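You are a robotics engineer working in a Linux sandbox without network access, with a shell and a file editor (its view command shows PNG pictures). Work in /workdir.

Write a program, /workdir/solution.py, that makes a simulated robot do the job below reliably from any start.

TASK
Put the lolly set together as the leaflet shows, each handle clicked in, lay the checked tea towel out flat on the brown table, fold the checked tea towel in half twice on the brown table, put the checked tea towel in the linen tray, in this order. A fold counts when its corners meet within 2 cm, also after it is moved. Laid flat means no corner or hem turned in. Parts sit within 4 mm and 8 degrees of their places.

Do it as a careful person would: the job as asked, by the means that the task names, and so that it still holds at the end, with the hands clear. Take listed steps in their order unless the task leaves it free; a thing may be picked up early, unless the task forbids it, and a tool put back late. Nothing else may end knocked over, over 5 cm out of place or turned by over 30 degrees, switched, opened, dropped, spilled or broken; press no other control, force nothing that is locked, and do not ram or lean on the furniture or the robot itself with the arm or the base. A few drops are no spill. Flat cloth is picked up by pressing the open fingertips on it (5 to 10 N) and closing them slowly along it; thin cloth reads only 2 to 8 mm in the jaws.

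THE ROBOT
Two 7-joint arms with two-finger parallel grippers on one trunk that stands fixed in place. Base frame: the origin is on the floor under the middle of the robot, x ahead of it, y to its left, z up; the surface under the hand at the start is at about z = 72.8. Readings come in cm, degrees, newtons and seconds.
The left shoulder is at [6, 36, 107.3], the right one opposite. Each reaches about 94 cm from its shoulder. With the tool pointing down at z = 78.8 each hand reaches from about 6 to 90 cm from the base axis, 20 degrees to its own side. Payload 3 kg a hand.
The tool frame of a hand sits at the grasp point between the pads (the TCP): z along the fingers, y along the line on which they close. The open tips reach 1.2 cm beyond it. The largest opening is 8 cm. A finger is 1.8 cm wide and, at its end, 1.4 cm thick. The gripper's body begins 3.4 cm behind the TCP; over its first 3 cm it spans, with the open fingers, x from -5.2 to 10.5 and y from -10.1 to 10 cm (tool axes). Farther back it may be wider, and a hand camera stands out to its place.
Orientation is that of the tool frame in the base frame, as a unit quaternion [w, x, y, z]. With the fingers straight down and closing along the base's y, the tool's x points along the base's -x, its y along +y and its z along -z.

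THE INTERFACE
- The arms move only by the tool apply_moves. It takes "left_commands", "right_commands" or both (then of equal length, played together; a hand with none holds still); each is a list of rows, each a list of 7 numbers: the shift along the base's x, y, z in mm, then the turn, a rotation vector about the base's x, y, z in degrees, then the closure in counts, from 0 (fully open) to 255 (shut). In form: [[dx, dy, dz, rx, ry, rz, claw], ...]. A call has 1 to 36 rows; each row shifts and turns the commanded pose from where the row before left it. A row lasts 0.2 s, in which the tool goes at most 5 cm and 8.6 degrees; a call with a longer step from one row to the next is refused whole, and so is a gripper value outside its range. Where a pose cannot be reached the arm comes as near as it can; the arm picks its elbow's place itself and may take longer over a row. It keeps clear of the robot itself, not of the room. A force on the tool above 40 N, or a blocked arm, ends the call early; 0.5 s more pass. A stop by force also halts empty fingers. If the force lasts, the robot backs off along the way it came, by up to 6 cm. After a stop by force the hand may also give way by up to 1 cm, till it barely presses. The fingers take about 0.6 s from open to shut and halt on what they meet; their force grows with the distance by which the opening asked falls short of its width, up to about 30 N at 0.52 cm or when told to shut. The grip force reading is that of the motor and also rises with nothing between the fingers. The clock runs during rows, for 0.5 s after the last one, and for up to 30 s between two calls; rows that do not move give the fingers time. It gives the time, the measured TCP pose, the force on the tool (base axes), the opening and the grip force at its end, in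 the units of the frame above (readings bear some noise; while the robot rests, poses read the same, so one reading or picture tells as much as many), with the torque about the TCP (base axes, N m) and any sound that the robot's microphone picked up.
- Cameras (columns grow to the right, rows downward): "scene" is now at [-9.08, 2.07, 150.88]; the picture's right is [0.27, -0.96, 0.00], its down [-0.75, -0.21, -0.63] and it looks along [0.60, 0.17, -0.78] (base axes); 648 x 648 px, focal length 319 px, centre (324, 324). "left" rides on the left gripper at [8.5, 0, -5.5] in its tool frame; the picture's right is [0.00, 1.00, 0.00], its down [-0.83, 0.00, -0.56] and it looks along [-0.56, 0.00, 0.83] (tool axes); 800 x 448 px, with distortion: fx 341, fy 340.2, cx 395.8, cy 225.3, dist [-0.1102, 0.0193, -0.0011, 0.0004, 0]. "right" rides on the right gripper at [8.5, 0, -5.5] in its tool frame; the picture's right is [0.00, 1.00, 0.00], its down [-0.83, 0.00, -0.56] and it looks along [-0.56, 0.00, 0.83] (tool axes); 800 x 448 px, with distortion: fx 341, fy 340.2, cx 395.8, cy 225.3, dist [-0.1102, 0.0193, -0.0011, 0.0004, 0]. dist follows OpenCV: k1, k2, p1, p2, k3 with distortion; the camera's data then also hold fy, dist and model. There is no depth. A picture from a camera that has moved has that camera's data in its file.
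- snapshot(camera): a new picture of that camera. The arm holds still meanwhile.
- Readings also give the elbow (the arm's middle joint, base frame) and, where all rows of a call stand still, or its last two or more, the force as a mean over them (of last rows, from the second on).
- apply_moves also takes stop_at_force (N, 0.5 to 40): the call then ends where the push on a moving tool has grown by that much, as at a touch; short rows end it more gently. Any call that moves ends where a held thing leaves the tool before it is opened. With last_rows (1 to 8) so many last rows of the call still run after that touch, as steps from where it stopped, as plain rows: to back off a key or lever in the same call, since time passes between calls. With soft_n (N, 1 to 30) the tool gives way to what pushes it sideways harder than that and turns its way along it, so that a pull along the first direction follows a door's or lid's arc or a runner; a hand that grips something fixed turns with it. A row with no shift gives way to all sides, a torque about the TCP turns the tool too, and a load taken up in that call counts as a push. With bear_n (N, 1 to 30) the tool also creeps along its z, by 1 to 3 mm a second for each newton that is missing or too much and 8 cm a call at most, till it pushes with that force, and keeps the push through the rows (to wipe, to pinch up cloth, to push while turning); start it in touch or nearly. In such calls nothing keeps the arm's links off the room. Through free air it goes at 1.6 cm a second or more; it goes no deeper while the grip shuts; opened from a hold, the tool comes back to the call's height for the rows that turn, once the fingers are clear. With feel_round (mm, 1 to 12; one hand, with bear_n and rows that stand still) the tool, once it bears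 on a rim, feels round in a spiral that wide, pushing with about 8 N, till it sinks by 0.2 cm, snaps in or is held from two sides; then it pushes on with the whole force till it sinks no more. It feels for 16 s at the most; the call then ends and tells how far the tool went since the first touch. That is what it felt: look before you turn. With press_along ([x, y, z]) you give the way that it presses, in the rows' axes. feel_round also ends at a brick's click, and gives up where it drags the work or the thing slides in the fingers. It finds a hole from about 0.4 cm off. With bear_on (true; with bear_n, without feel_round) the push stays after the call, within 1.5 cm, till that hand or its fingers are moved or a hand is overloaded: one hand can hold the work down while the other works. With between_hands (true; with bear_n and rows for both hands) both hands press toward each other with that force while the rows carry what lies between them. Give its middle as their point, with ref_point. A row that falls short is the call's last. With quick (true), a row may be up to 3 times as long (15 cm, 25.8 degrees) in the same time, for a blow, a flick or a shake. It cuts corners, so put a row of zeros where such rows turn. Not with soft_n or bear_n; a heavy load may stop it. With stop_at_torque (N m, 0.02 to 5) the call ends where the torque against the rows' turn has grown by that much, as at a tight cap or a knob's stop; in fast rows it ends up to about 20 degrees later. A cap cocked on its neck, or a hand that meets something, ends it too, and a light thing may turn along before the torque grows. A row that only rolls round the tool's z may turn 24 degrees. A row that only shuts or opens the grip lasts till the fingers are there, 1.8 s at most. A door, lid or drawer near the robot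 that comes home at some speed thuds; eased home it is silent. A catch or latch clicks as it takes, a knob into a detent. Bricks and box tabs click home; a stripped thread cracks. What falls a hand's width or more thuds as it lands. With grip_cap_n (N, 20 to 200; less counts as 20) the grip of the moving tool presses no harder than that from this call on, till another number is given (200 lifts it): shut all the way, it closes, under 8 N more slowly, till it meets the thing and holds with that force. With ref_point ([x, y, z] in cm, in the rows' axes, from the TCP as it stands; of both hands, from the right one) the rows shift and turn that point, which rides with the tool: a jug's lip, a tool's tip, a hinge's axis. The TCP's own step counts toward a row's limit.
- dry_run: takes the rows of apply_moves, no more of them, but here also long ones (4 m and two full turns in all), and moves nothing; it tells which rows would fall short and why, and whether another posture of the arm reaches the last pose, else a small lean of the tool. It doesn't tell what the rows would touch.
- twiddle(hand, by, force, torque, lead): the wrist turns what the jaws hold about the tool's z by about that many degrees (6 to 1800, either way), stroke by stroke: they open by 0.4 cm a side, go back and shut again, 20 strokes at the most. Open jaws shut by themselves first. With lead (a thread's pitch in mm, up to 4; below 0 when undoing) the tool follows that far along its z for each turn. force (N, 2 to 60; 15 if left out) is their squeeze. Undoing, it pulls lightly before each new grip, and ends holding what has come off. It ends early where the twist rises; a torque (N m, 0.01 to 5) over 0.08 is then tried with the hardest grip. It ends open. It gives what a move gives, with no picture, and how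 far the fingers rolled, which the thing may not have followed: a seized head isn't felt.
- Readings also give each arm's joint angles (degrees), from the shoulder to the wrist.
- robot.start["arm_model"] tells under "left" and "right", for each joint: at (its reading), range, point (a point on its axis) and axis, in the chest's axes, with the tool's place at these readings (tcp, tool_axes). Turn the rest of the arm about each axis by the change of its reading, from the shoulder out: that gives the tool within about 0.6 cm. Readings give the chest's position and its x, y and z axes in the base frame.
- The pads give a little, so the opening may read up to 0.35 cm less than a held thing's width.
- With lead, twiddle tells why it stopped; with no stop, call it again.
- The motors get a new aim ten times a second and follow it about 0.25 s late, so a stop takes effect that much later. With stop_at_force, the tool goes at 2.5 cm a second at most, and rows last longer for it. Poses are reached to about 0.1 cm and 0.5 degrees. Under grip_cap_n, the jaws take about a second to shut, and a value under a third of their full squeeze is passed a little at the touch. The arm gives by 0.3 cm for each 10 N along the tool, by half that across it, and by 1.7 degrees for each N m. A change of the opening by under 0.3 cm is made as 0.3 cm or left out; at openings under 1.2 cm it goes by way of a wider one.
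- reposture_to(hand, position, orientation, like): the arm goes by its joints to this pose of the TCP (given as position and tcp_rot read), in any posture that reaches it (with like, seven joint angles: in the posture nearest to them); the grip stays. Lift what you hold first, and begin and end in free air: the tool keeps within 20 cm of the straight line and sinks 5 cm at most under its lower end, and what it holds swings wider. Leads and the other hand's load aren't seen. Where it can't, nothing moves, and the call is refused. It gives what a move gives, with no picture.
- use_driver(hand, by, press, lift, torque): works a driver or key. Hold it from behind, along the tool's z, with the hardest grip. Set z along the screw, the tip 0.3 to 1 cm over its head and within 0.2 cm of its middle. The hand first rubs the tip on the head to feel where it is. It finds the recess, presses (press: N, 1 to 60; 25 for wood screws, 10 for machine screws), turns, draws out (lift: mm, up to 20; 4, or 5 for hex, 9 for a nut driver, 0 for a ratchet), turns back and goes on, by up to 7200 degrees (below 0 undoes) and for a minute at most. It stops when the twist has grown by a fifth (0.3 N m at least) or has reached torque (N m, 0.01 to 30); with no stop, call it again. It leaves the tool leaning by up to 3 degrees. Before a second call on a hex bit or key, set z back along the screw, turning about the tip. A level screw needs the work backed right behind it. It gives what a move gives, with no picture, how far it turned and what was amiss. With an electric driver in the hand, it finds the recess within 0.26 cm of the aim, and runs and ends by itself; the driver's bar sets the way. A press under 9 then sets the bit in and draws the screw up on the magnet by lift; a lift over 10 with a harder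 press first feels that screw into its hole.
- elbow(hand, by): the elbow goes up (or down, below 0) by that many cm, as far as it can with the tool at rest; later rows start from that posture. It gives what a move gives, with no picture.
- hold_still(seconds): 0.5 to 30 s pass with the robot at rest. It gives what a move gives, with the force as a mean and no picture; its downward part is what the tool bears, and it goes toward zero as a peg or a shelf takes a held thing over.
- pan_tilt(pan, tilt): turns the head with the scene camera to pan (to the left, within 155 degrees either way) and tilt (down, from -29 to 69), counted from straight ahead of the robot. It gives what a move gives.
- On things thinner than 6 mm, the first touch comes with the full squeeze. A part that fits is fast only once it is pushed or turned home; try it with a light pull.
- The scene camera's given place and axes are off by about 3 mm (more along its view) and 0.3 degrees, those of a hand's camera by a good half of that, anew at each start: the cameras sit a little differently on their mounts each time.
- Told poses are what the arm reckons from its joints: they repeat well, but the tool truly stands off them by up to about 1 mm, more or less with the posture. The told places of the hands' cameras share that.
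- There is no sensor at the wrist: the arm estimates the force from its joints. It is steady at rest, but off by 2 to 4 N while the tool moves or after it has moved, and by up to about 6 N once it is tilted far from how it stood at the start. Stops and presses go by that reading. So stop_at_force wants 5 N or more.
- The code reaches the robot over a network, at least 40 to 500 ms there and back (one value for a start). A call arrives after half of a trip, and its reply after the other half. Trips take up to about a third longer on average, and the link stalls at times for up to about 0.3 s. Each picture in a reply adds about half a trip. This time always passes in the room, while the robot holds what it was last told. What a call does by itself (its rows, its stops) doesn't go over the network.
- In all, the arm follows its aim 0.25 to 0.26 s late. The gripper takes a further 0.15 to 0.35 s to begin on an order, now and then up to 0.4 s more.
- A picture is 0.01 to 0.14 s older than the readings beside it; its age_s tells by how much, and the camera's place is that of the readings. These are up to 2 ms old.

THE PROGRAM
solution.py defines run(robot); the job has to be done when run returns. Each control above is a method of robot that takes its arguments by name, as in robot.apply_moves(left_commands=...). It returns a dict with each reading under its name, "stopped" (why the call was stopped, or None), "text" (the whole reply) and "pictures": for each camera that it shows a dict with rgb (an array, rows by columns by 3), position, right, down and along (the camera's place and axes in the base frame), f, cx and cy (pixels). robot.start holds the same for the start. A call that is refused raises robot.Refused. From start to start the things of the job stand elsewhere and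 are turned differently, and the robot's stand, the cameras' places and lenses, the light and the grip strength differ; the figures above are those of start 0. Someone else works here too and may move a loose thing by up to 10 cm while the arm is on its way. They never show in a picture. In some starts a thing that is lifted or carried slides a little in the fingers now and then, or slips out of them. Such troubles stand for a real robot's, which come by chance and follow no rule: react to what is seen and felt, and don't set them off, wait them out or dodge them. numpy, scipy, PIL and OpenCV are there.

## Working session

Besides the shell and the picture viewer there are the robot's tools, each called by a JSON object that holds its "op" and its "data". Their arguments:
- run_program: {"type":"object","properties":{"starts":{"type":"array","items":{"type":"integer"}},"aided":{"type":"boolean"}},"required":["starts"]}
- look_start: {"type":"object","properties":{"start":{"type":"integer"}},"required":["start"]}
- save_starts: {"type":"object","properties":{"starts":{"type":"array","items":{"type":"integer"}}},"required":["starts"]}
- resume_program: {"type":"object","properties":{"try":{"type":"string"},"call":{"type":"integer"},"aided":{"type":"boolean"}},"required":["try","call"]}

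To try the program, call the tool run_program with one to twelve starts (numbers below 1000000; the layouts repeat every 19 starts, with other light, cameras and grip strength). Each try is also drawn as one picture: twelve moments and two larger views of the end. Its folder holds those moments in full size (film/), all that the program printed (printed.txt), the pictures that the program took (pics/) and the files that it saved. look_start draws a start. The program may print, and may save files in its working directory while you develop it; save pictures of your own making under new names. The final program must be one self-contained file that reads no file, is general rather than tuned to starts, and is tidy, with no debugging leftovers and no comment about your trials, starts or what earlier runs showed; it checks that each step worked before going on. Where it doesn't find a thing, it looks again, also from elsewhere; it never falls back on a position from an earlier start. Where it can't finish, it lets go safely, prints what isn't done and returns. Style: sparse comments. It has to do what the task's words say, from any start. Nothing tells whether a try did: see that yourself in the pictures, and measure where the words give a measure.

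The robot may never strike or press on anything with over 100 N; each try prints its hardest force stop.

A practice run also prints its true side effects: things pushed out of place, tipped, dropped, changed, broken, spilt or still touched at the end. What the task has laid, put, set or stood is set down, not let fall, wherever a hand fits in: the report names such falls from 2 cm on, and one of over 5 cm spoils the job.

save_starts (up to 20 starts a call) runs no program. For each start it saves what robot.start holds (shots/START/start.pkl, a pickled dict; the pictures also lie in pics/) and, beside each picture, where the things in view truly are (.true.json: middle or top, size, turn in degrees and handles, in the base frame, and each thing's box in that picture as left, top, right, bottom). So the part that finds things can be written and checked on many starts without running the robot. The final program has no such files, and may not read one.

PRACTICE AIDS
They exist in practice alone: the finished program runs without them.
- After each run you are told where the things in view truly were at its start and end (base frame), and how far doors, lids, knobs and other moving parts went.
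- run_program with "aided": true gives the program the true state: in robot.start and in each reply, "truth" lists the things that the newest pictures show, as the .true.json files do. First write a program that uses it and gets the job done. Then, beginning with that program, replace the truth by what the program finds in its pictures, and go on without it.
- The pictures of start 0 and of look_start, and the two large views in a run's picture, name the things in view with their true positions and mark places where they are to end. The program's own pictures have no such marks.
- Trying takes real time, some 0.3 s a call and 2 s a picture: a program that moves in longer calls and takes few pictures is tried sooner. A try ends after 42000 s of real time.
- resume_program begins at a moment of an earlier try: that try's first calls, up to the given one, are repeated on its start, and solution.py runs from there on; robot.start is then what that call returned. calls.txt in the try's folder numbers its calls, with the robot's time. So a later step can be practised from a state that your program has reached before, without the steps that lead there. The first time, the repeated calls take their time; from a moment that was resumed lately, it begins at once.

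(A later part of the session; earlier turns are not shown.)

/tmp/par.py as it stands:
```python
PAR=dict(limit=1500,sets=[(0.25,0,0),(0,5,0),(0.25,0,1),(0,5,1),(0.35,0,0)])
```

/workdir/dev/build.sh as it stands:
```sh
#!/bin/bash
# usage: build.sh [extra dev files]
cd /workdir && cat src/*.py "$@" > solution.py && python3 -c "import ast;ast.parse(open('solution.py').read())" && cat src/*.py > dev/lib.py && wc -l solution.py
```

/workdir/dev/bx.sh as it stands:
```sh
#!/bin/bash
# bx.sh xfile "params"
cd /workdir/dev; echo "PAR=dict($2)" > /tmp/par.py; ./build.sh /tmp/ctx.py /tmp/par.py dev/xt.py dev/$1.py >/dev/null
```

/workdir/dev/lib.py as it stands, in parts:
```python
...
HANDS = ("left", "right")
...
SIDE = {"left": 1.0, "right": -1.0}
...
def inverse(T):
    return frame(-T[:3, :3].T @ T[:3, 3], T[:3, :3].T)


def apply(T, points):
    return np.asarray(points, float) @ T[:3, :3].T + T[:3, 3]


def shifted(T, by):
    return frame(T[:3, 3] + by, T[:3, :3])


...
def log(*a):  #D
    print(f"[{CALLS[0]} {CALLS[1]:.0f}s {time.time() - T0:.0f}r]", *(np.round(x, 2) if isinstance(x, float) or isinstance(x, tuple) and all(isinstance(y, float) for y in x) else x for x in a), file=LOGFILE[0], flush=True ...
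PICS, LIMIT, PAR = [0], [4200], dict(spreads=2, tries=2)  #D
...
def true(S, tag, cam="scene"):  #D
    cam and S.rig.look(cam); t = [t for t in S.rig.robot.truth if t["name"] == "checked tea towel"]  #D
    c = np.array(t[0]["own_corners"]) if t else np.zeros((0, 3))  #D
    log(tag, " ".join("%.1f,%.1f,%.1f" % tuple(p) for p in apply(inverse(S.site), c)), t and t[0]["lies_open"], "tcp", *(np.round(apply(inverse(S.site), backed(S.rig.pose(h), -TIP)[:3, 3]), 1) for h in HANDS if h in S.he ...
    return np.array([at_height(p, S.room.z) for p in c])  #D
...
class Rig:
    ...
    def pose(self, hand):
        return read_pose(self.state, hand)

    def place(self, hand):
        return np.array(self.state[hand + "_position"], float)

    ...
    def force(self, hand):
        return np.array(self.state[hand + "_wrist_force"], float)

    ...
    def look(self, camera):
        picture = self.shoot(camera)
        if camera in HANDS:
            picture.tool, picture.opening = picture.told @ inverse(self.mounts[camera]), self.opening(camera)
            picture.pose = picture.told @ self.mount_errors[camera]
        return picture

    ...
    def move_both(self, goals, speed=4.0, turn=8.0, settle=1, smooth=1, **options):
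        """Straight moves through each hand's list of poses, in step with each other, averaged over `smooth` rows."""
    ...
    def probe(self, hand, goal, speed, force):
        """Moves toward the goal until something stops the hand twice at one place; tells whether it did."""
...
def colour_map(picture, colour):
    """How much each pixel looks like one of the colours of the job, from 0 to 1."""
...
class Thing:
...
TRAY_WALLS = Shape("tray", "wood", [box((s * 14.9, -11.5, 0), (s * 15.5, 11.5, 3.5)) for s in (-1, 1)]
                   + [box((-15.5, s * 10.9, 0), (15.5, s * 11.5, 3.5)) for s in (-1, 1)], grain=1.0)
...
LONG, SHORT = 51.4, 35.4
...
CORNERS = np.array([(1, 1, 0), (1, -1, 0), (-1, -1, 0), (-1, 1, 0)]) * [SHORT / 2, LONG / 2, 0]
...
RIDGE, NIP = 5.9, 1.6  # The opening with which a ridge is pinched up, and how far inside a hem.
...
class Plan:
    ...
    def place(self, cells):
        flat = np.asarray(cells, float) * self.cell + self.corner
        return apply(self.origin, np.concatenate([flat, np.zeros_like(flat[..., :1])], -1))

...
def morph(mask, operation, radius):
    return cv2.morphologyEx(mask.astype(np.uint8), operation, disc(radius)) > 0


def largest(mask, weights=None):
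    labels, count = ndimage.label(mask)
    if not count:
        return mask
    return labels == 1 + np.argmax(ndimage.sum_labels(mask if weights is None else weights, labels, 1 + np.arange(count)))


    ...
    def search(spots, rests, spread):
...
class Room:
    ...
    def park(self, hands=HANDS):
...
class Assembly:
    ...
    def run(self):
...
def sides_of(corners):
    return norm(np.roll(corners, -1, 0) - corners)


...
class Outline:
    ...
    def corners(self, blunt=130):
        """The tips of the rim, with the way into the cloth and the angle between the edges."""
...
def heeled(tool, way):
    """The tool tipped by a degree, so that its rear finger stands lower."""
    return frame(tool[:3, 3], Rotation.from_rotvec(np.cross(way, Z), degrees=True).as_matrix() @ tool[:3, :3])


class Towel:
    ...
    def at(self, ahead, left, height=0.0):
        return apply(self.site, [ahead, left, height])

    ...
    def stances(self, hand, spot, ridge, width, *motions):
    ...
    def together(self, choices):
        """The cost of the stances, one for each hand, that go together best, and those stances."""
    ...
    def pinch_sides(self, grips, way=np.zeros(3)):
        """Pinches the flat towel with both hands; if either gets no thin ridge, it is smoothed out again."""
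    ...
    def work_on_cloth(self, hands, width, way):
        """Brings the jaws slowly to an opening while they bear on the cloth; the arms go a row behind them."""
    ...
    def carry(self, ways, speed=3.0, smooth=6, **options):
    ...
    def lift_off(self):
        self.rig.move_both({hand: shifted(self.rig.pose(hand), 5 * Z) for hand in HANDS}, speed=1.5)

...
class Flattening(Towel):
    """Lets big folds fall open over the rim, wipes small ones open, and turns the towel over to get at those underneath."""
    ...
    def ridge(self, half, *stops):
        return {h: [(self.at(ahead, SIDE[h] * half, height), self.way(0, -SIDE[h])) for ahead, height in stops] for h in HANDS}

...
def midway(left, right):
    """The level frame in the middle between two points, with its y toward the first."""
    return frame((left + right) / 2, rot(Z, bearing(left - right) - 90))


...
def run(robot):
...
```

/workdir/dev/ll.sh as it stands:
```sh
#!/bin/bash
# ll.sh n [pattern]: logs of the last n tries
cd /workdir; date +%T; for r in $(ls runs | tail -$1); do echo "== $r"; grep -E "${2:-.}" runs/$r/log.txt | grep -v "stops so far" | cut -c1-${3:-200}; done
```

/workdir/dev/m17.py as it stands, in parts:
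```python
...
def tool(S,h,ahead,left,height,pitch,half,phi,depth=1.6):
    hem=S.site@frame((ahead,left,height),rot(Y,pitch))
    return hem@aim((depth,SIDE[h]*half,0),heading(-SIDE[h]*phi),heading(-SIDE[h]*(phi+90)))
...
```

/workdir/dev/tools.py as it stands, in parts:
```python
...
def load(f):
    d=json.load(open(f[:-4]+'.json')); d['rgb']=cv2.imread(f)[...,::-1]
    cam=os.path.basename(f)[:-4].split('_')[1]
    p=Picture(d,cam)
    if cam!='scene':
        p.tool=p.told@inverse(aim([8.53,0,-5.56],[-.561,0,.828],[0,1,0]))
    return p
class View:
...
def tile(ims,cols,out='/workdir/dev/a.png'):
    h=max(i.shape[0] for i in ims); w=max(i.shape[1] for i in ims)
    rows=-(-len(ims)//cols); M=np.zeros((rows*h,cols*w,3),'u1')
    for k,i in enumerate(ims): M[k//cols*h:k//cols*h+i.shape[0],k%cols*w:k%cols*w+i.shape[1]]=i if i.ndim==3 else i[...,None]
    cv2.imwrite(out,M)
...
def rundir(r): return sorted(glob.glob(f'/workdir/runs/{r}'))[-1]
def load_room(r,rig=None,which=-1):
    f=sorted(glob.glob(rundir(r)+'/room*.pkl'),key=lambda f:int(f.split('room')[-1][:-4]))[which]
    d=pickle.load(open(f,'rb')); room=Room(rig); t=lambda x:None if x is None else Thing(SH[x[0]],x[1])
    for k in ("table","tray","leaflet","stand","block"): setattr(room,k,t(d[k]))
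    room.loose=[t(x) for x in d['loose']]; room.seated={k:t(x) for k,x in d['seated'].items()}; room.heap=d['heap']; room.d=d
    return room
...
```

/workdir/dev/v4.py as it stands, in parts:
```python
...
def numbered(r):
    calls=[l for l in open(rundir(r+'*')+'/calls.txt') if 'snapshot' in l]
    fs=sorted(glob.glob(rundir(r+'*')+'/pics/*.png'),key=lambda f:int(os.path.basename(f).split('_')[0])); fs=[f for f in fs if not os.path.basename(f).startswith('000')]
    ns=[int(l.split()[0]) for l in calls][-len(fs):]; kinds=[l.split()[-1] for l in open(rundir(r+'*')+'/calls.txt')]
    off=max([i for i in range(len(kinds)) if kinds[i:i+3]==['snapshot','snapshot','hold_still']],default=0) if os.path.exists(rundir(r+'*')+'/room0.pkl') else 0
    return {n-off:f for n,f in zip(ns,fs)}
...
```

View /workdir/dev/a.png

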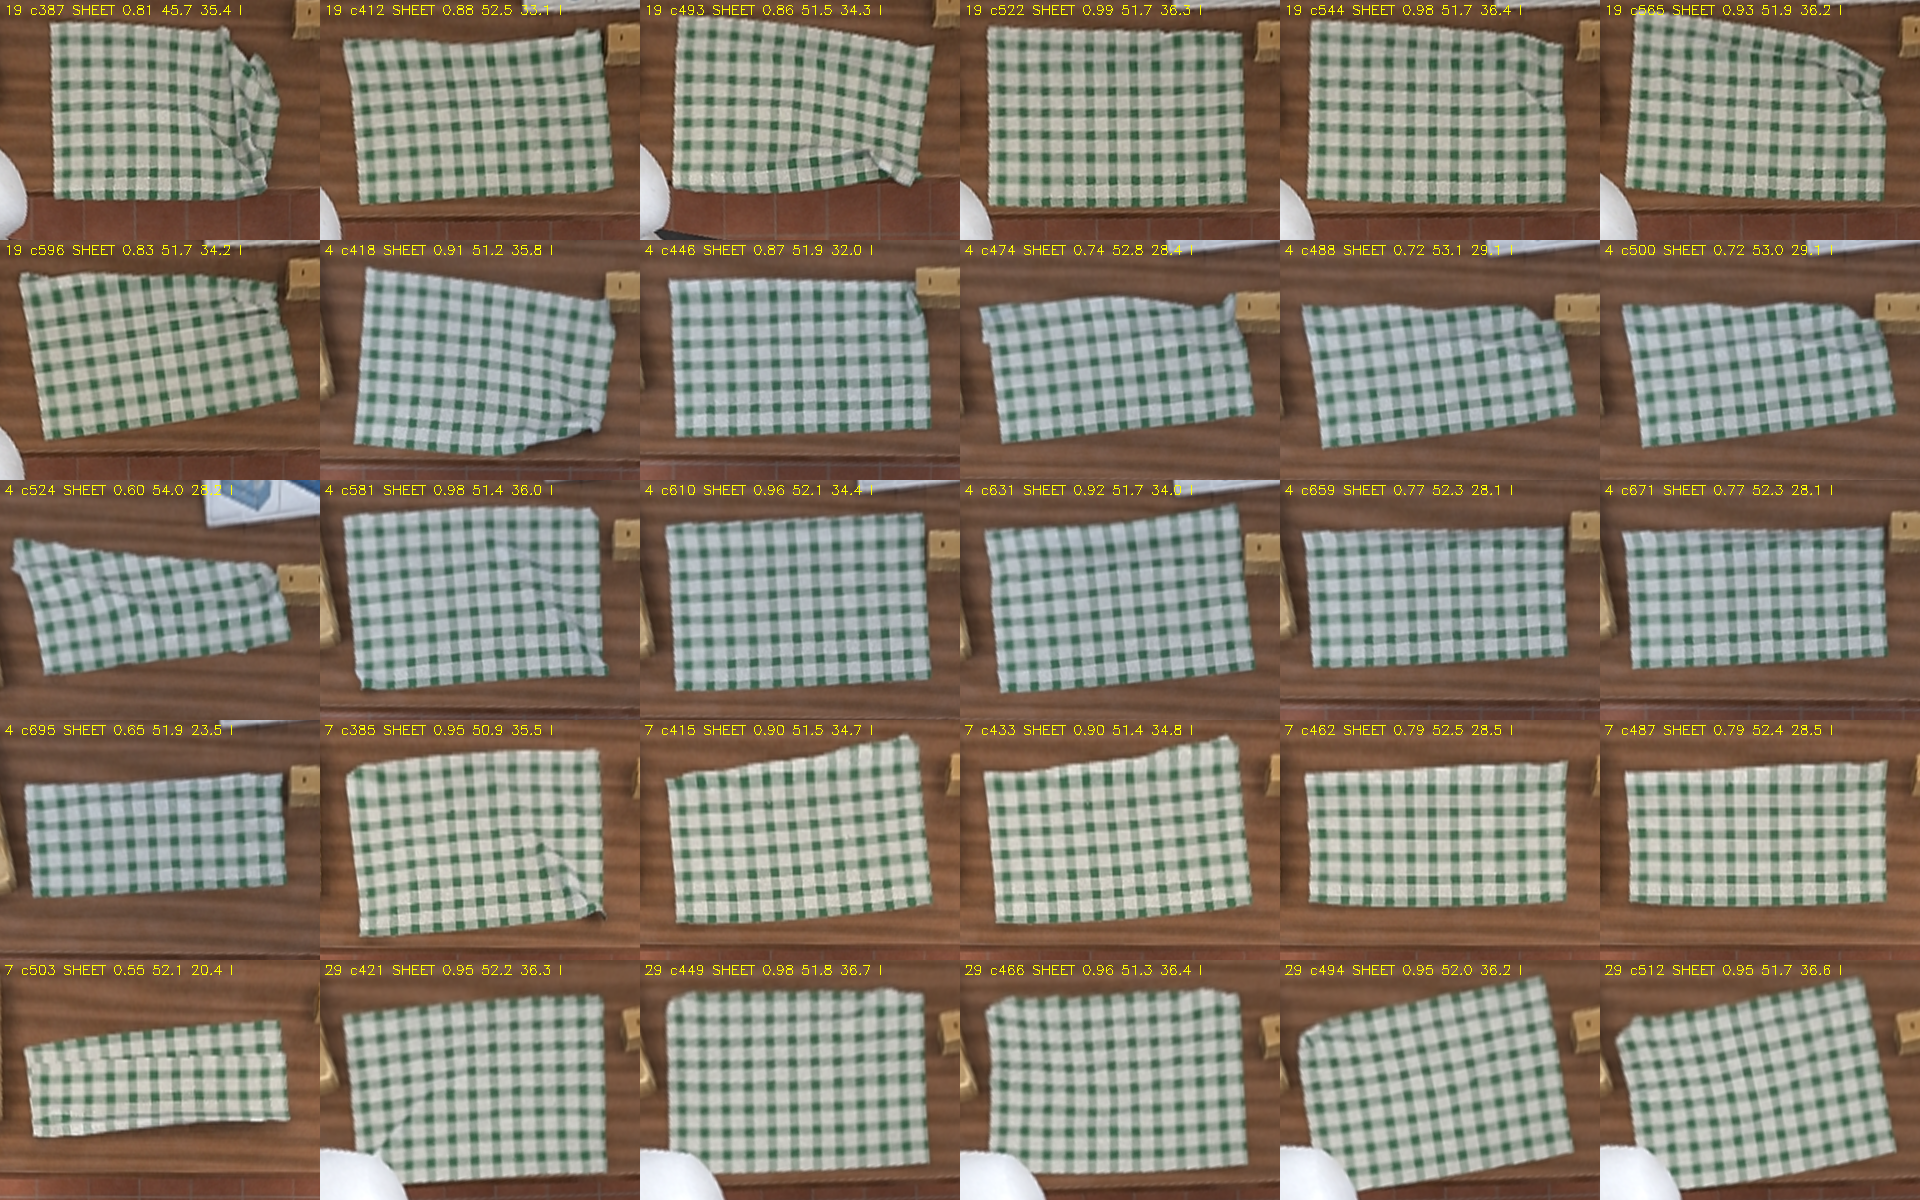

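```bash
cd /workdir; sed -i "s/r+'\*'/r/g" dev/v4.py; grep -h "pinch left right" runs/106*/log.txt | sed -E 's/.* w //; s/lean//' | awk '{printf "%s;", $0} END {print ""}' | sed -E 's/\[5.9 5.9\] touch//g; s/\[\(1, 0\), \(1, 0\)\]//g; s/ +/ /g'; echo; grep -h -A1 SPIKE runs/106*/log.txt | grep -v '^--' | sed -E 's/the force on the tool passed its limit//' | cut -c1-130; for s in 30 8; do echo == $s; sed -n '/ASSEMBLED/,$p' runs/106_start$s/log.txt | tail -42 | grep -vE "^(left|right|chest|head|clock)" | cut -c1-190 | tail -22; done
```

```text
 [0.39 0.23] [0.27, 0.27]; [0.5 0.23] [0.17, 0.27]; [0.47 0.24] [0.2, 0.2]; [0.5 0.24] [0.44, 0.44]; [0.39 0.21] [0.27, 0.99]; [0.42 0.23] [0.27, 0.27]; [0.68 0.39] [0.24, 0.0]; [0.67 0.4 ] [0.27, 0.0]; [0.23 0.27] [0.3, 0.19]; [0.2 0.22] [0.24, 0.3]; [0.32 0.32] [0.27, 0.27];[5.5 5.5] touch [0.24 0.26] [(0, 0), (0, 0)] [0.24, 0.24]; [0.22 0.23] [0.35, 0.27]; [0.24 0.32] [0.32, 0.22]; [0.28 0.29] [0.25, 0.28]; [0.32 0.31] [0.28, 0.22]; [0.28 0.21] [0.31, 0.25]; [0.22 0.32] [0.25, 0.0]; [0.27 0.27] [0.25, 0.0]; [0.27 0.34] [0.25, 0.4]; [0.26 0.4 ] [0.29, 0.3]; [0.22 0.27] [0.22, 0.16];[5.5 5.5] touch [0.28 0.37] [(0, 0), (0, 0)] [0.64, 0.06]; [0.23 0.23] [0.26, 0.22]; [0.22 0.33] [0.26, 0.26]; [0.24 0.41] [0.26, 0.0]; [0.21 0.33] [0.26, 0.22]; [0.22 0.25] [0.22, 1.28]; [0.22 0.24] [0.24, 0.26]; [0.35 0.31] [0.27, 0.26]; [0.41 0.34] [0.42, 1.3]; [0.21 0.23] [0.25, 0.25]; [0.32 0.27] [(1, 0), (12, 0)] [0.22, 0.25]; [0.32 0.25] [0.27, 0.23]; [0.54 0.29] [0.21, 0.25]; [0.31 0.28] [0.25, 0.0]; [0.3 0.3] [0.25, 0.19];[5.5 5.5] touch [0.3 0.22] [(0, 0), (0, 0)] [0.25, 0.22]; [0.22 0.32] [(24, 0), (1, 0)] [0.28, 0.28]; [0.32 0.44] [0.28, 0.22]; [0.27 0.21] [0.28, 0.23]; [0.41 0.26] [0.3, 0.23]; [0.34 0.2 ] [1.47, 0.53]; [0.39 0.64] [0.37,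 0.32]; [0.26 0.24] [0.3, 0.25]; [0.39 0.31] [0.0, 0.25]; [0.35 0.32] [0.32, 0.3]; [0.52 0.44] [0.25, 0.25]; [0.26 0.22] [0.25, 0.23]; [0.35 0.23] [0.23, 0.23];[5.5 5.5] touch [0.25 0.36] [(0, 0), (0, 0)] [0.25, 0.25]; [0.29 0.26] [0.24, 0.35]; [0.42 0.07] [(1, 0), (24, 0)] [0.26, 0.46];[5.5 5.5] touch [0.35 0.16] [(0, 0), (0, 0)] [0.24, 0.31];

[386 905s 1096r]    SPIKE stopped in row 9 (left hand): the held thing left the tool; the commanded pose i
[388 908s 1108r] pinch left w [3.8] touch [-0.05] lean [(0, 0)] [0.24]
[426 949s 1278r]    SPIKE stopped in row 14 (left hand):  at 40 N (t
[428 956s 1301r] pinch left w [6.4] touch [0.] lean [(0, 0)] [0.19]
[547 1279s 2052r]    SPIKE stopped in row 15 (left hand):  at 46 N (t
[549 1286s 2082r] pinch left w [7.] touch [0.01] lean [(0, 0)] [0.54]
[321 717s 840r]    SPIKE stopped in row 5 (left hand):  at 40 N (th
[323 724s 854r] pinch left w [6.6] touch [-0.02] lean [(0, 0)] [0.19]
[334 758s 943r]    SPIKE stopped in row 15 (right hand):  at 40 N (
[336 761s 949r] pinch right w [6.6] touch [0.] lean [(0, 0)] [0.22]
[565 1361s 2217r]    SPIKE stopped in row 5 (right hand):  at 40 N (t
[567 1365s 2226r] pinch right w [6.4] touch [0.] lean [(0, 0)] [0.26]
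[583 1414s 2422r]    SPIKE stopped in row 14 (left hand):  at 40 N (t
[585 1417s 2444r] pinch left w [6.8] touch [-0.03] lean [(0, 0)] [0.19]
[401 1019s 1356r]    SPIKE stopped in row 8 (left hand):  at 40 N (th
[403 1023s 1370r] pinch left w [6.8] touch [-0.02] lean [(0, 0)] [0.16]
[563 1495s 2705r]    SPIKE stopped in row 8 (right hand):  at 40 N (t
[565 1499s 2722r] pinch right w [6.6] touch [-0.01] lean [(0, 0)] [0.18]
[513 1134s 1965r]    SPIKE stopped in row 5 (right hand):  at 40 N (t
[515 1138s 1985r] pinch right w [6.4] touch [0.] lean [(0, 0)] [0.25]
== 30
[320 624s 713r] pinch right w [8.] touch [0.02] lean [(0, 0)] [0.17]
[322 631s 738r] hang 50.0 | -0.2,8.5,23.2 7.8,6.7,10.4 3.5,8.7,35.8 -1.4,4.8,68.9 0.13 tcp [-0.   6.  66.7]
[328 641s 774r] corner left [9.95 3.89] -63 angle 106 off 0.2 | -2.6,-13.9,0.0 9.7,4.0,0.8 3.4,-29.4,0.5 0.1,-35.9,29.1 0.29 tcp [  0.  -36.   26.1]
[334 659s 847r] pinch left w [8.] touch [0.07] lean [(0, 0)] [0.27]
[336 668s 887r] stretch 42 57.34 3.05 False
[341 684s 950r] flaps -39 | -13.6,7.8,0.0 12.1,22.9,8.1 -9.9,-9.3,0.0 12.0,-29.4,10.1 0.49 tcp [12.1 21.6  6.9] [ 12.  -29.4   7. ]
[345 691s 972r] corner right [-9.74 -9.41] 17 angle 95 off 6.6 | -13.6,7.9,0.0 12.1,22.9,8.1 -9.9,-9.3,0.0 18.6,-29.3,0.0 0.52 tcp [12.  21.6  6.9]
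[351 711s 1068r] pinch right w [6.6] touch [0.] lean [(0, 0)] [0.23]
[354 719s 1094r]    taut 43.41 20.14
[363 738s 1133r] SHEET 0.82 45.1 35.9 lacks [ 0.43 -0.18  0.33  1.33] sides [45.53 35.91 40.09 33.58] at [-2.77  1.31] 0 | 12.4,21.3,0.0 -20.5,19.5,2.3 -20.6,-19.5,-0.1 14.6,-21.3,0.9 0.82 t
[371 759s 1182r] pinch left right w [5.9 5.9] touch [0.32 0.25] lean [(1, 0), (1, 0)] [0.27, 0.23]
[374 767s 1216r] HUNG [  5.2 -23.1   0.5] [-4.7 23.9  0.3] -22.5,20.7,31.8 -19.5,25.3,8.8 -21.0,-22.1,6.9 -20.8,-23.9,31.9 0.07 tcp [-22.   23.4  35.5] [-22.1 -23.7  35.1]
[383 786s 1298r] DOWN [np.float64(0.83), np.float64(0.33)] 6.6,21.0,0.2 -18.3,24.8,0.0 -19.5,-22.6,0.3 9.5,-21.9,0.0 0.76 tcp [ 7.  22.9  0.8] [  6.6 -22.4   0.5]
[389 799s 1323r] SHEET 0.89 50.3 34.9 lacks [ 1.72 -0.06  0.41  0.83] sides [46.95 33.29 49.84 34.24] at [-1.57  1.39] 0 | 10.5,20.9,0.1 -18.2,24.6,0.0 -18.4,-23.3,0.3 16.5,-21.9,0.0 0.86 tc
[395 815s 1335r] measured 13.7,20.8 15.3,-23.1 -18.7,-23.2 -18.2,26.5 sides [43.93 34.03 49.74 32.4 ] lacks [-0.71 -0.01  0.11  0.52] | 10.5,20.9,0.1 -18.2,24.6,0.0 -18.4,-23.3,0.3 16.5,-21.
[397 821s 1339r]   elbow right [-4.48  8.9   2.38] [-2.02  3.71  0.45] [0.09 0.08]
[404 836s 1388r] pinch left right w [5.9 5.9] touch [0.54 0.29] lean [(1, 0), (1, 0)] [0.21, 0.25]
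[407 841s 1405r] TROUBLE the towel is not in the right hand -1.9,28.0,15.2 -14.6,31.1,0.0 -5.3,-8.8,1.0 1.5,14.5,8.1 0.32 tcp [-3.6 23.9 20.6]
[417 871s 1482r] corner left [10.26 -4.75] -126 angle 107 off 3.3 | 6.1,-3.9,3.3 -0.8,-3.7,2.7 -5.4,-8.8,0.1 10.3,-4.7,0.0 0.14 tcp
[423 890s 1544r] pinch left w [8.] touch [0.19] lean [(0, 0)] [0.19]
[425 896s 1572r] hang 61.4 | 0.2,-33.1,40.3 3.4,-23.0,37.4 -7.4,-23.4,44.6 -0.2,-21.1,67.1 0.09 tcp [  0.  -22.   66.3]
[430 909s 1612r] TROUBLE a corner of the towel is not where it should be 8.3,24.1,7.9 -2.5,17.6,4.9 -9.2,17.5,16.3 -0.1,20.5,38.5 0.11 tcp [-0.1 20.  37.4]
== 8
[578 1373s 2358r] PARK escape
[581 1378s 2362r]   elbow left [-35.31   6.58   7.17] [-35.32   6.64   7.21] [53.51 87.13]
[582 1378s 2363r]   elbow right [-31.48   4.63   1.03] [-31.48   4.63   1.03] [43.83 75.85]
[582 1378s 2363r] clock: 1378.5
[582 1378s 2363r] PARK escape
```

```bash
cd /workdir; grep -E "TROUBLE|fill|put down|stock" runs/106_start17/log.txt | cut -c1-170 | sed -n 6,32p; for s in 1 2 4 7 8 18 19 29 30 35 28; do echo -n "$s: "; sed -n '1,/ASSEMBLED/p' runs/106_start$s/log.txt | grep TROUBLE | sed 's/.*TROUBLE //' | cut -c1-70 | tr '\n' ';'; grep ASSEMBLED runs/106_start$s/log.txt; done
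```

```text
[91 171s 190r] fill 1 cost 0.45
[126 235s 261r] fill 2 cost 1.01
[162 302s 330r] fill 3 cost 0.0
[197 368s 399r] fill 4 cost 0.92
[231 439s 477r] fill 5 cost 0.86
[258 492s 535r] TROUBLE a move was stopped: stopped in row 17 (right hand): the held thing left the tool; the commanded pose is now the measured one
[271 511s 550r] stock [4, 3, 2, 1, 0] s[ 63.9 -16.6]0 b[ 73.8 -16.9]0 f[50.1 -1.2]180 h[62.3 -3.2]106 72.95
[279 529s 564r] TROUBLE a handle has to be put down where there is more room
[285 541s 575r]   put down left [65.68  3.14 75.54] [65.73  3.09 75.24] [-0.26 -0.1  -0.96]
[296 558s 589r] stock [4, 3, 2, 1, 0] s[ 63.8 -17.2]0 b[ 73.8 -16.9]0 f[50.1 -1.2]180 h[68.7  2.6]106 72.95
[303 576s 603r] TROUBLE a handle has to be put down where there is more room
[308 586s 613r]   put down left [70.83  4.06 74.29] [70.83  4.05 74.31] [-0.02 -0.01 -1.  ]
[319 604s 631r] stock [4, 3, 2, 1, 0] s[ 63.8 -17.2]0 b[ 73.8 -16.9]0 f[50.1 -1.2]180 h[67.9  4.1]106 72.95
[326 621s 650r] TROUBLE a handle has to be put down where there is more room
[331 630s 661r]   put down left [70.64  5.07 74.41] [70.65  5.05 74.61] [-0.02 -0.01 -1.  ]
[342 647s 677r] stock [4, 3, 2, 1, 0] s[ 63.8 -17.2]0 b[ 73.8 -16.9]0 f[50.1 -1.2]180 h[68.   4.2]106 72.95
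[350 664s 694r] TROUBLE a handle has to be put down where there is more room
[355 674s 703r]   put down left [70.37  4.9  75.42] [70.41  4.95 75.4 ] [ 0.21  0.08 -0.97]
[367 692s 718r] stock [4, 3, 2, 1, 0] s[ 63.8 -17.2]0 b[ 73.8 -16.9]0 f[50.1 -1.2]180 h[69.   4.5]106 72.95
[374 707s 730r] TROUBLE a handle has to be put down where there is more room
[379 716s 740r]   put down left [70.37  4.88 75.47] [70.34  4.86 75.4 ] [ 0.2   0.07 -0.98]
[390 732s 753r] stock [4, 3, 2, 1, 0] s[ 63.8 -17.2]0 b[ 73.8 -16.9]0 f[50.1 -1.2]180 h[68.8  4.4]106 72.95
[397 748s 764r] TROUBLE a handle has to be put down where there is more room
[402 757s 773r]   put down left [70.41  4.88 75.37] [70.47  4.87 75.35] [ 0.21  0.08 -0.97]
[414 775s 786r] stock [4, 3, 2, 1, 0] s[ 63.8 -17.2]0 b[ 73.8 -16.9]0 f[50.1 -1.2]180 h[68.9  4.4]106 72.95
[422 792s 798r] TROUBLE a handle has to be put down where there is more room
[427 801s 806r]   put down left [70.43  4.95 75.37] [70.34  4.96 75.38] [ 0.21  0.08 -0.97]
1: the mould has slid too far in the right hand;[322 695s 836r] ASSEMBLED
2: a handle has to be put down where there is more room;the funnel does not sit in its place;[373 797s 865r] ASSEMBLED
4: a funnel is not where it was;the funnel is not to be seen in the left hand;[349 855s 952r] ASSEMBLED
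7: a handle has to be put down where there is more room;[315 631s 832r] ASSEMBLED
8: the mould has slid too far in the left hand;[334 719s 821r] ASSEMBLED
18: a handle has to be put down where there is more room;a handle has to be put down where there is more room;[346 802s 848r] ASSEMBLED
19: a handle has to be put down where there is more room;[322 680s 730r] ASSEMBLED
29: a handle has to be put down where there is more room;[308 734s 820r] ASSEMBLED
30: [296 568s 647r] ASSEMBLED
35: a handle has to be put down where there is more room;[317 738s 865r] ASSEMBLED
28: a funnel is not where it was;[298 667s 805r] ASSEMBLED
```

```bash
cd /workdir/dev; cat xt.py; cat ctx.py | head -30; cat y3.py; head -c 300 /tmp/ctx.py; cat w9.py
```

```text
def show(rig,tag,hs=HANDS):
    for h in ([hs] if isinstance(hs,str) else hs): log(tag,h,rig.place(h),rig.force(h),rig.opening(h),rig.state[h+'_finger_force'])
    if extra(rig): log('     ',extra(rig))
def run(robot):
    import traceback
    global T0; LIMIT[0]=1e9; room=restore(robot); T0=time.time(); LIMIT[0]=PAR.get("limit",900)
    try: experiment(room,room.rig)
    except Exception as e: log(*[l.strip()[:150] for l in traceback.format_exc().splitlines() if "File" in l or not l.startswith(" ")][-4:]); print('EXC',repr(e)[:80])
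# usage: ctx.py RUNGLOB...  -> writes /tmp/ctx.py with restore(robot); context chosen by the scene camera's focal length
from tools import *
def plain(x):
    if isinstance(x,np.ndarray): return ('nd',x.shape,np.round(x,6).ravel().tolist())
    if isinstance(x,dict): return {k:plain(v) for k,v in x.items()}
    if isinstance(x,(list,tuple)): return type(x)(plain(v) for v in x)
    if isinstance(x,np.generic): return x.item()
    return x
C={}
for r in sys.argv[1:]:
    fs=glob.glob(rundir(r)+'/pics/*_scene.json'); j=json.load(open(fs[0])); k=json.load(open(glob.glob(rundir(r)+'/pics/*_left.json')[0]))
    C[(j['f'],k['f'],k['cx'])]=plain(load_room(r).d)
print(list(C))
open('/tmp/ctx.py','w').write(f'''
CTX={C!r}
def restore(robot):
    def un(x):
        if isinstance(x,tuple) and len(x)==3 and x[0]=='nd': return np.array(x[2]).reshape(x[1])
        if isinstance(x,dict): return {{k:un(v) for k,v in x.items()}}
        if isinstance(x,(list,tuple)): return type(x)(un(v) for v in x)
        return x
    robot=Spy(robot); a,b=(robot.snapshot(camera=c)["pictures"][c] for c in ("scene","left"))
    d=un(CTX[min(CTX,key=lambda k:norm(np.subtract(k,(a['f'],b['f'],b['cx']))))])
    rig=Rig.__new__(Rig); rig.robot=robot; rig.arms={{h:Arm(d['start'],h) for h in HANDS}}
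    rig.mounts,rig.mount_errors=d['mounts'],d['errors']; rig.rest()
    rig.asked={{h:0.0 if rig.state[h+'_finger_force']>10 else rig.opening(h) for h in HANDS}}
    SH={{s.name:s for s in (MOULD,HANDLE,FUNNEL,STAND,BLOCK,TRAY,LEAFLET,TABLE)}}
    room=Room(rig); t=lambda x:None if x is None else Thing(SH[x[0]],x[1])
    for k in ("table","tray","leaflet","stand","block"): setattr(room,k,t(d[k]))
    room.loose=[t(x) for x in d['loose']]; room.seated={{k:t(x) for k,x in d['seated'].items()}}; room.heap=d['heap']; room.felt=True
def experiment(room,rig):
    F=Flattening(room); room.tray=Thing(TRAY_WALLS,room.tray.pose); room.rim=room.rim_site()
    def corners(cam="scene"):
        rig.look(cam); t=[t for t in rig.robot.truth if t["name"]=="checked tea towel"][0]
        c=np.array([at_height(p,room.z) for p in t["own_corners"]]); l=apply(inverse(F.site),c)
        return c[[np.argmax(l@s) for s in np.sign(CORNERS)]]
    for deep,bear,order in PAR["sets"]:
        c=corners(); grips=F.middle_grips(c,6.5,1.6)[order]; _,plan=F.pinch_plan(grips)
        def st(tag): log("  ",tag, *(f"{h[0]} z {rig.place(h)[2]-plan[h].tool[2,3]:.2f} heel {np.degrees(rig.pose(h)[2,1]):.2f} F {rig.force(h)[2]} T {np.array(rig.state[h+'_wrist_torque'])@rig.pose(h)[:3,0]:.2f} w {rig.opening(h)}" for h in HANDS), (rig.state["stopped"] or "")[:60])
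        F.touch(plan,[6.5,6.5]); st("touch")
        if deep: rig.move_both({h: shifted(rig.pose(h), -deep * Z) for h in HANDS}, settle=2); st("pin")
        rows={h:[] for h in HANDS}
        for w in [6.5]*(2 if bear else 0)+list(np.linspace(6.5,0,15))+[0,0]:
            for h in HANDS: rig.asked[h]=w; rows[h].append(rig.row(h))
        rig.send(rows,**(dict(bear_n=bear,press_along=[0,0,-1]) if bear else {})); st("shut")
        rig.move_both({h: shifted(rig.pose(h), 9 * Z) for h in HANDS}, speed=1.5); rig.look("left"); rig.look("right")
        d=corners(); far,near=(HANDS if order==0 else HANDS[::-1])
        log("OFFSETS",deep,bear,order,round((d[0]+d[1]-2*F.tips(far))@unit(d[0]-d[1]),2),round((d[2]+d[3]-2*F.tips(near))@unit(d[3]-d[2]),2),sides_of(d))
        rig.move_both({h: shifted(rig.pose(h), -8 * Z) for h in HANDS}, speed=1.5); F.release(HANDS); room.park()
        c=corners(); mids={"left":(c[0]+c[3])/2,"right":(c[1]+c[2])/2}
        for ahead in (9,-9):
            c=corners(); k=0 if ahead>0 else 2; gain=(LONG-sides_of(c)[k])/2
            spots={h:mids[h]+ahead*F.way(1,0)-4*F.way(0,SIDE[h]) for h in HANDS}
            F.touch(F.together({h:F.presses(h,spots[h]) for h in HANDS})[1],[0,0])
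            rig.move_both({h: shifted(rig.pose(h), gain*F.way(0,SIDE[h])) for h in HANDS}, speed=1.0); F.lift_off()
        log("restored",sides_of(corners()))

CTX={(262.9, 341.0, 395.8): {'table': ('table', ('nd', (4, 4), [0.983255, -0.182236, 0.0, 36.899599, 0.182236, 0.983255, 0.0, 5.313391, 0.0, 0.0, 1.0, 72.32, 0.0, 0.0, 0.0, 1.0])), 'tray': ('tray', ('nd', (4, 4), [0.993288, 0.115667, 0.0, 52.940581, -0.115667, 0.993288, 0.0, 55.817899, 0.0, 0.0, 1.from v4 import *
ims=[]
for a in sys.argv[3:]:
    r,cs=a.split(':'); num=numbered(r)
    for c in cs.split(','):
        k=max(k for k in num if k<=int(c)); p=load(num[k]); W=int(sys.argv[2])
        im=View(p,(100,0,597,448) if p.camera!='scene' else (0,80,648,486),W/(597 if p.camera!='scene' else 648)).im; cv2.putText(im,f'{r[9:]} c{k}',(4,14),0,.45,(0,255,255)); ims.append(im)
tile(ims,int(sys.argv[1]))
```

```bash
cd /workdir/dev; cat > y4.py <<'E'
def iron2(self, mid, w, high=8, mode="far", tilt=0, more=1.5, backs=0):
    rig, back, fwd = self.rig, -self.way(1, 0), self.way(1, 0)
    far = midway(*self.corners[:2])[:3, :3]
    if not self.pinch_sides({h: (c + far @ [-mid, -NIP * SIDE[h], 0], -SIDE[h] * far[:, 1], w) for h, c in zip(HANDS, self.corners)}, -far[:, 0]): return
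    end, half = self.near + SHORT - mid - w / 2, LONG / 2 - NIP
    def see(tag): rig.look("left"); log("PIC", tag); true(self, tag + str(rig.force("left")))
    self.carry(self.ridge(half - 0.3, (0, 16), (self.edge + 6, 33), (self.edge - 3, 36)), speed=2.5, smooth=3, settle=7)
    self.carry(self.ridge(half - 0.3, (self.edge - 3, 22), (self.edge + 14, 11), (end - 1, high)), speed=2.0, smooth=3)
    see("drawn")
    _, plan = self.together({h: [s for s in self.stances(h, self.at(end, SIDE[h] * half), self.way(0, -SIDE[h]), 0.0) if s.turn == self.held[h]] for h in HANDS})
    way = back if mode == "far" else fwd
    for z in (2.5, 1.2):
        rig.move_both({h: shifted(heeled(s.tool, way), z * Z) for h, s in plan.items()}, speed=1.0, turn=5.0); see(f"z{z}")
    for hand in HANDS: rig.probe(hand, shifted(rig.pose(hand), -1.8 * Z), 0.16, 6)
    see(f"down {[float(round(rig.place(h)[2] - s.tool[2, 3], 2)) for h, s in plan.items()]}")
    self.held.clear()
    self.work_on_cloth(HANDS, w + more, way); see("open")
    if mode != "far":
        rig.move_both({h: shifted(rig.pose(h), (w + more + 1) * fwd) for h in HANDS}, speed=0.8, settle=1, smooth=2, bear_n=3, press_along=[0, 0, -1]); see("slid")
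    self.lift_off()
def experiment(room,rig):
    S=Flattening(room); room.tray=Thing(TRAY_WALLS,room.tray.pose)
    for k in PAR["sets"]:
        c=true(S,"before"); l=apply(inverse(S.site),c); S.corners=c[[np.argmax(l@s) for s in np.sign(CORNERS)]]
        log("SIDES", sides_of(S.corners))
        if sides_of(S.corners).min()<34.3: break
        iron2(S,**k); room.park()
    true(S,"SHEET")
E
./bx.sh y4 "sets=[dict(mid=4.3,w=6.0),dict(mid=4.3,w=6.0,mode='near')]"
```

```text
(no output)
```

{"op": "resume_program", "data": {"try": "103_start3", "call": 460, "aided": true}}

```text
start 3: the program ran to its end; ended at 1233 s after 67 calls; force stops 0; side effects: none; picture: runs/107_start3/film.png
truly, at the start (base frame, cm): lolly stand middle [63.0, -27.6, 74.4], turned -85.0 degrees; filling funnel middle [51.0, -14.8, 75.0], turned -75.0 degrees; lolly mould middle [49.4, -27.3, 75.9], turned -84.0 degrees; lolly mould middle [51.5, -33.3, 75.9], turned -75.0 degrees; lolly mould middle [51.5, -40.9, 75.9], turned -77.0 degrees; lolly handle middle [61.5, -1.7, 73.9], turned 158.0 degrees; lolly handle middle [60.4, -46.4, 73.9], turned 132.0 degrees; lolly handle middle [71.0, -12.3, 73.9], turned -178.0 degrees; checked tea towel middle [54.2, 15.1, 74.5], its own corners [[47.0, 10.7, 73.2], [54.8, 3.4, 72.3], [64.9, 24.6, 72.3], [46.8, 21.0, 74.9]], 21% lying open; brown table top [71.8, 11.7, 72.3], turned -79.0 degrees; tray top [53.4, 56.0, 72.9], turned -96.0 degrees; drying block middle [75.9, -26.7, 73.8], turned -79.0 degrees
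truly, at the end (base frame, cm): lolly stand middle [63.0, -35.7, 74.4], turned -84.0 degrees; filling funnel middle [66.6, -35.3, 76.6], turned 61.0 degrees; lolly mould middle [60.8, -30.3, 76.7], turned 96.0 degrees; lolly mould middle [61.3, -35.8, 76.7], turned -84.0 degrees; lolly mould middle [61.8, -41.4, 76.7], turned -84.0 degrees; lolly handle middle [60.8, -30.3, 79.6], turned 96.0 degrees; lolly handle middle [61.8, -41.4, 79.6], turned 96.0 degrees; lolly handle middle [61.3, -35.8, 79.6], turned 96.0 degrees; checked tea towel middle [61.1, 9.8, 72.6], its own corners [[67.3, 37.1, 72.7], [40.4, 31.7, 72.3], [50.5, -18.9, 72.3], [81.0, -8.6, 72.4]], 82% lying open; brown table top [71.8, 11.7, 72.3], turned -79.0 degrees; tray top [53.4, 56.0, 72.9], turned -96.0 degrees
```

```bash
cd /workdir/dev; ./ll.sh 1 . 170 | grep -v PIC; python3 v4.py 5 380 PIC 107_start3
```

```text
21:35:41
== 107_start3
[4 1096s 1r] before 18.6,25.4,-0.0 -17.1,25.9,-0.0 -17.2,-25.8,-0.0 18.6,-25.1,0.3 0.99 tcp
[4 1096s 1r] SIDES [50.53 35.79 51.62 35.65]
[12 1119s 60r] pinch left right w [6. 6.] touch [0.23 0.22] lean [(1, 0), (1, 0)] [0.29, 0.26]
[16 1134s 124r] drawn[ 0.9 -0.3 -0.4] 9.2,25.6,4.9 -18.3,25.5,-0.0 -18.3,-25.9,-0.0 8.1,-24.7,4.8 0.79 tcp [ 7.4 23.8  8. ] [  7.3 -23.8   8.1]
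[19 1137s 139r] z2.5[ 0.4 -1.6  0.1] 10.8,25.8,-0.0 -18.3,25.5,-0.0 -18.3,-25.9,-0.0 10.6,-24.8,-0.0 0.84 tcp [ 8.3 24.1  2.5] [  8.3 -24.1   2.5]
[22 1139s 149r] z1.2[ 1.2 -1.4  1.9] 11.6,25.8,-0.0 -18.3,25.5,-0.0 -18.3,-25.9,-0.0 11.5,-24.6,-0.0 0.84 tcp [ 8.4 24.1  1.3] [  8.6 -24.1   1.5]
[28 1149s 193r] down [0.23, 0.2][ 0.3 -0.7 -0.4] 11.8,25.8,0.3 -17.9,25.7,-0.0 -18.3,-25.9,-0.0 12.1,-24.5,0.2 0.84 tcp [ 8.4 24.   0.2] [  8.6 -24.    0.2]
[31 1154s 220r] open[-1.7 -1.7  6.4] 19.0,25.6,0.2 -16.5,25.9,-0.0 -16.2,-25.8,-0.0 19.5,-23.8,0.1 0.95 tcp
[34 1162s 231r] before 19.0,25.4,0.2 -16.5,25.9,-0.0 -16.2,-25.8,-0.0 19.3,-23.6,0.2 0.94 tcp
[34 1162s 231r] SIDES [48.95 35.56 51.68 35.54]
[42 1185s 285r] pinch left right w [6. 6.] touch [0.26 0.24] lean [(1, 0), (1, 0)] [0.29, 0.29]
[46 1200s 348r] drawn[ 0.9 -3.2  0.6] 8.2,25.7,5.0 -17.5,25.1,-0.0 -17.5,-26.2,-0.0 7.9,-25.2,5.1 0.74 tcp [ 7.3 23.7  8.2] [  7.4 -23.7   8.2]
[49 1203s 362r] z2.5[ 2.2 -4.6 -1.6] 9.5,25.8,-0.0 -17.5,25.1,-0.0 -17.5,-26.2,-0.0 10.0,-25.4,-0.0 0.78 tcp [ 8.4 23.9  2.6] [  8.4 -24.    2.6]
[52 1205s 371r] z1.2[ 1.8 -6.5 -0.3] 8.6,25.6,-0.0 -17.5,25.1,-0.0 -17.5,-26.2,-0.0 11.3,-24.8,-0.0 0.8 tcp [ 8.4 24.1  1.2] [  8.5 -24.    1.3]
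[58 1215s 401r] down [0.56, 0.4][ 0.4 -2.7  0.1] 8.4,25.0,-0.0 -16.7,25.5,-0.0 -17.3,-26.0,-0.0 11.8,-24.3,0.3 0.79 tcp [ 8.5 23.8  0.6] [  8.4 -23.6   0.4]
[61 1220s 420r] open[2.9 0.  6. ] 5.6,25.0,-0.0 -16.3,25.5,-0.0 -17.8,-26.3,-0.0 11.8,-24.4,0.5 0.76 tcp
[64 1225s 431r] slid[ 0.2 -2.1  3.4] 10.9,25.4,0.1 -16.4,23.6,-0.0 -13.1,-28.0,-0.0 18.5,-21.8,0.1 0.82 tcp
[67 1232s 437r] SHEET 10.9,25.3,0.4 -16.5,23.5,-0.0 -13.1,-28.0,-0.0 18.5,-21.8,0.1 0.82 tcp
```

View /workdir/dev/a.png

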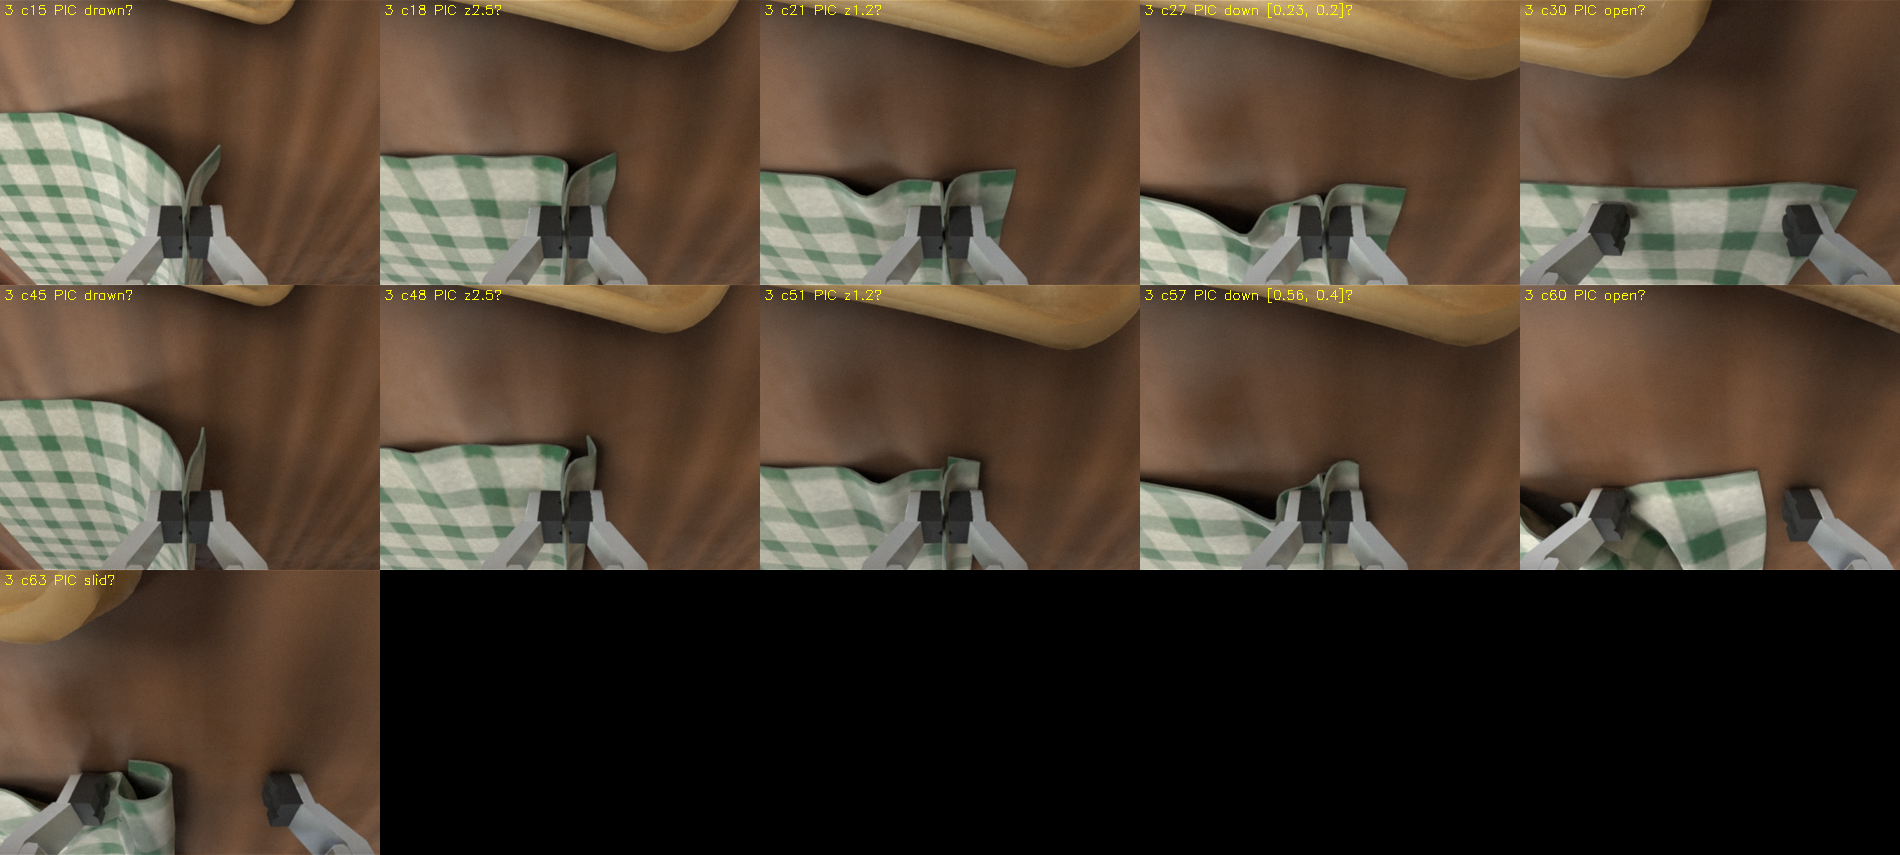

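```bash
cd /workdir/dev; cat > v5.py <<'E'
# v5.py cols W pattern run..: zoom of the scene picture at the far hem
from v4 import *
ims=[]; W=int(sys.argv[2])
for r in sys.argv[4:]:
    room=load_room(r); num=numbered(r)
    for l in open(rundir(r)+'/log.txt'):
        if not re.search(sys.argv[3],l): continue
        n=int(l[1:].split()[0]); p=load(num[max(k for k in num if k<=n)])
        if p.camera!='scene': continue
        m=colour_map(p,'check')>.5; m=largest(morph(m,cv2.MORPH_CLOSE,5)); P=np.argwhere(m)[:,::-1]; c=(P.min(0)+P.max(0))/2; w=int(p.focal[0]*.6)
        im=View(p,(int(c[0]-w/2),int(c[1]-w*.3),w,int(w*.55)),W/w).im
        cv2.putText(im,r[9:]+' c%d '%n+l.split('] ',1)[1][:10],(4,14),0,.45,(0,255,255)); ims.append(im)
tile(ims,int(sys.argv[1]))
E
python3 v5.py 4 470 '\] (drawn|z|down|open|before)' 107_start3
```

```text
(no output)
```

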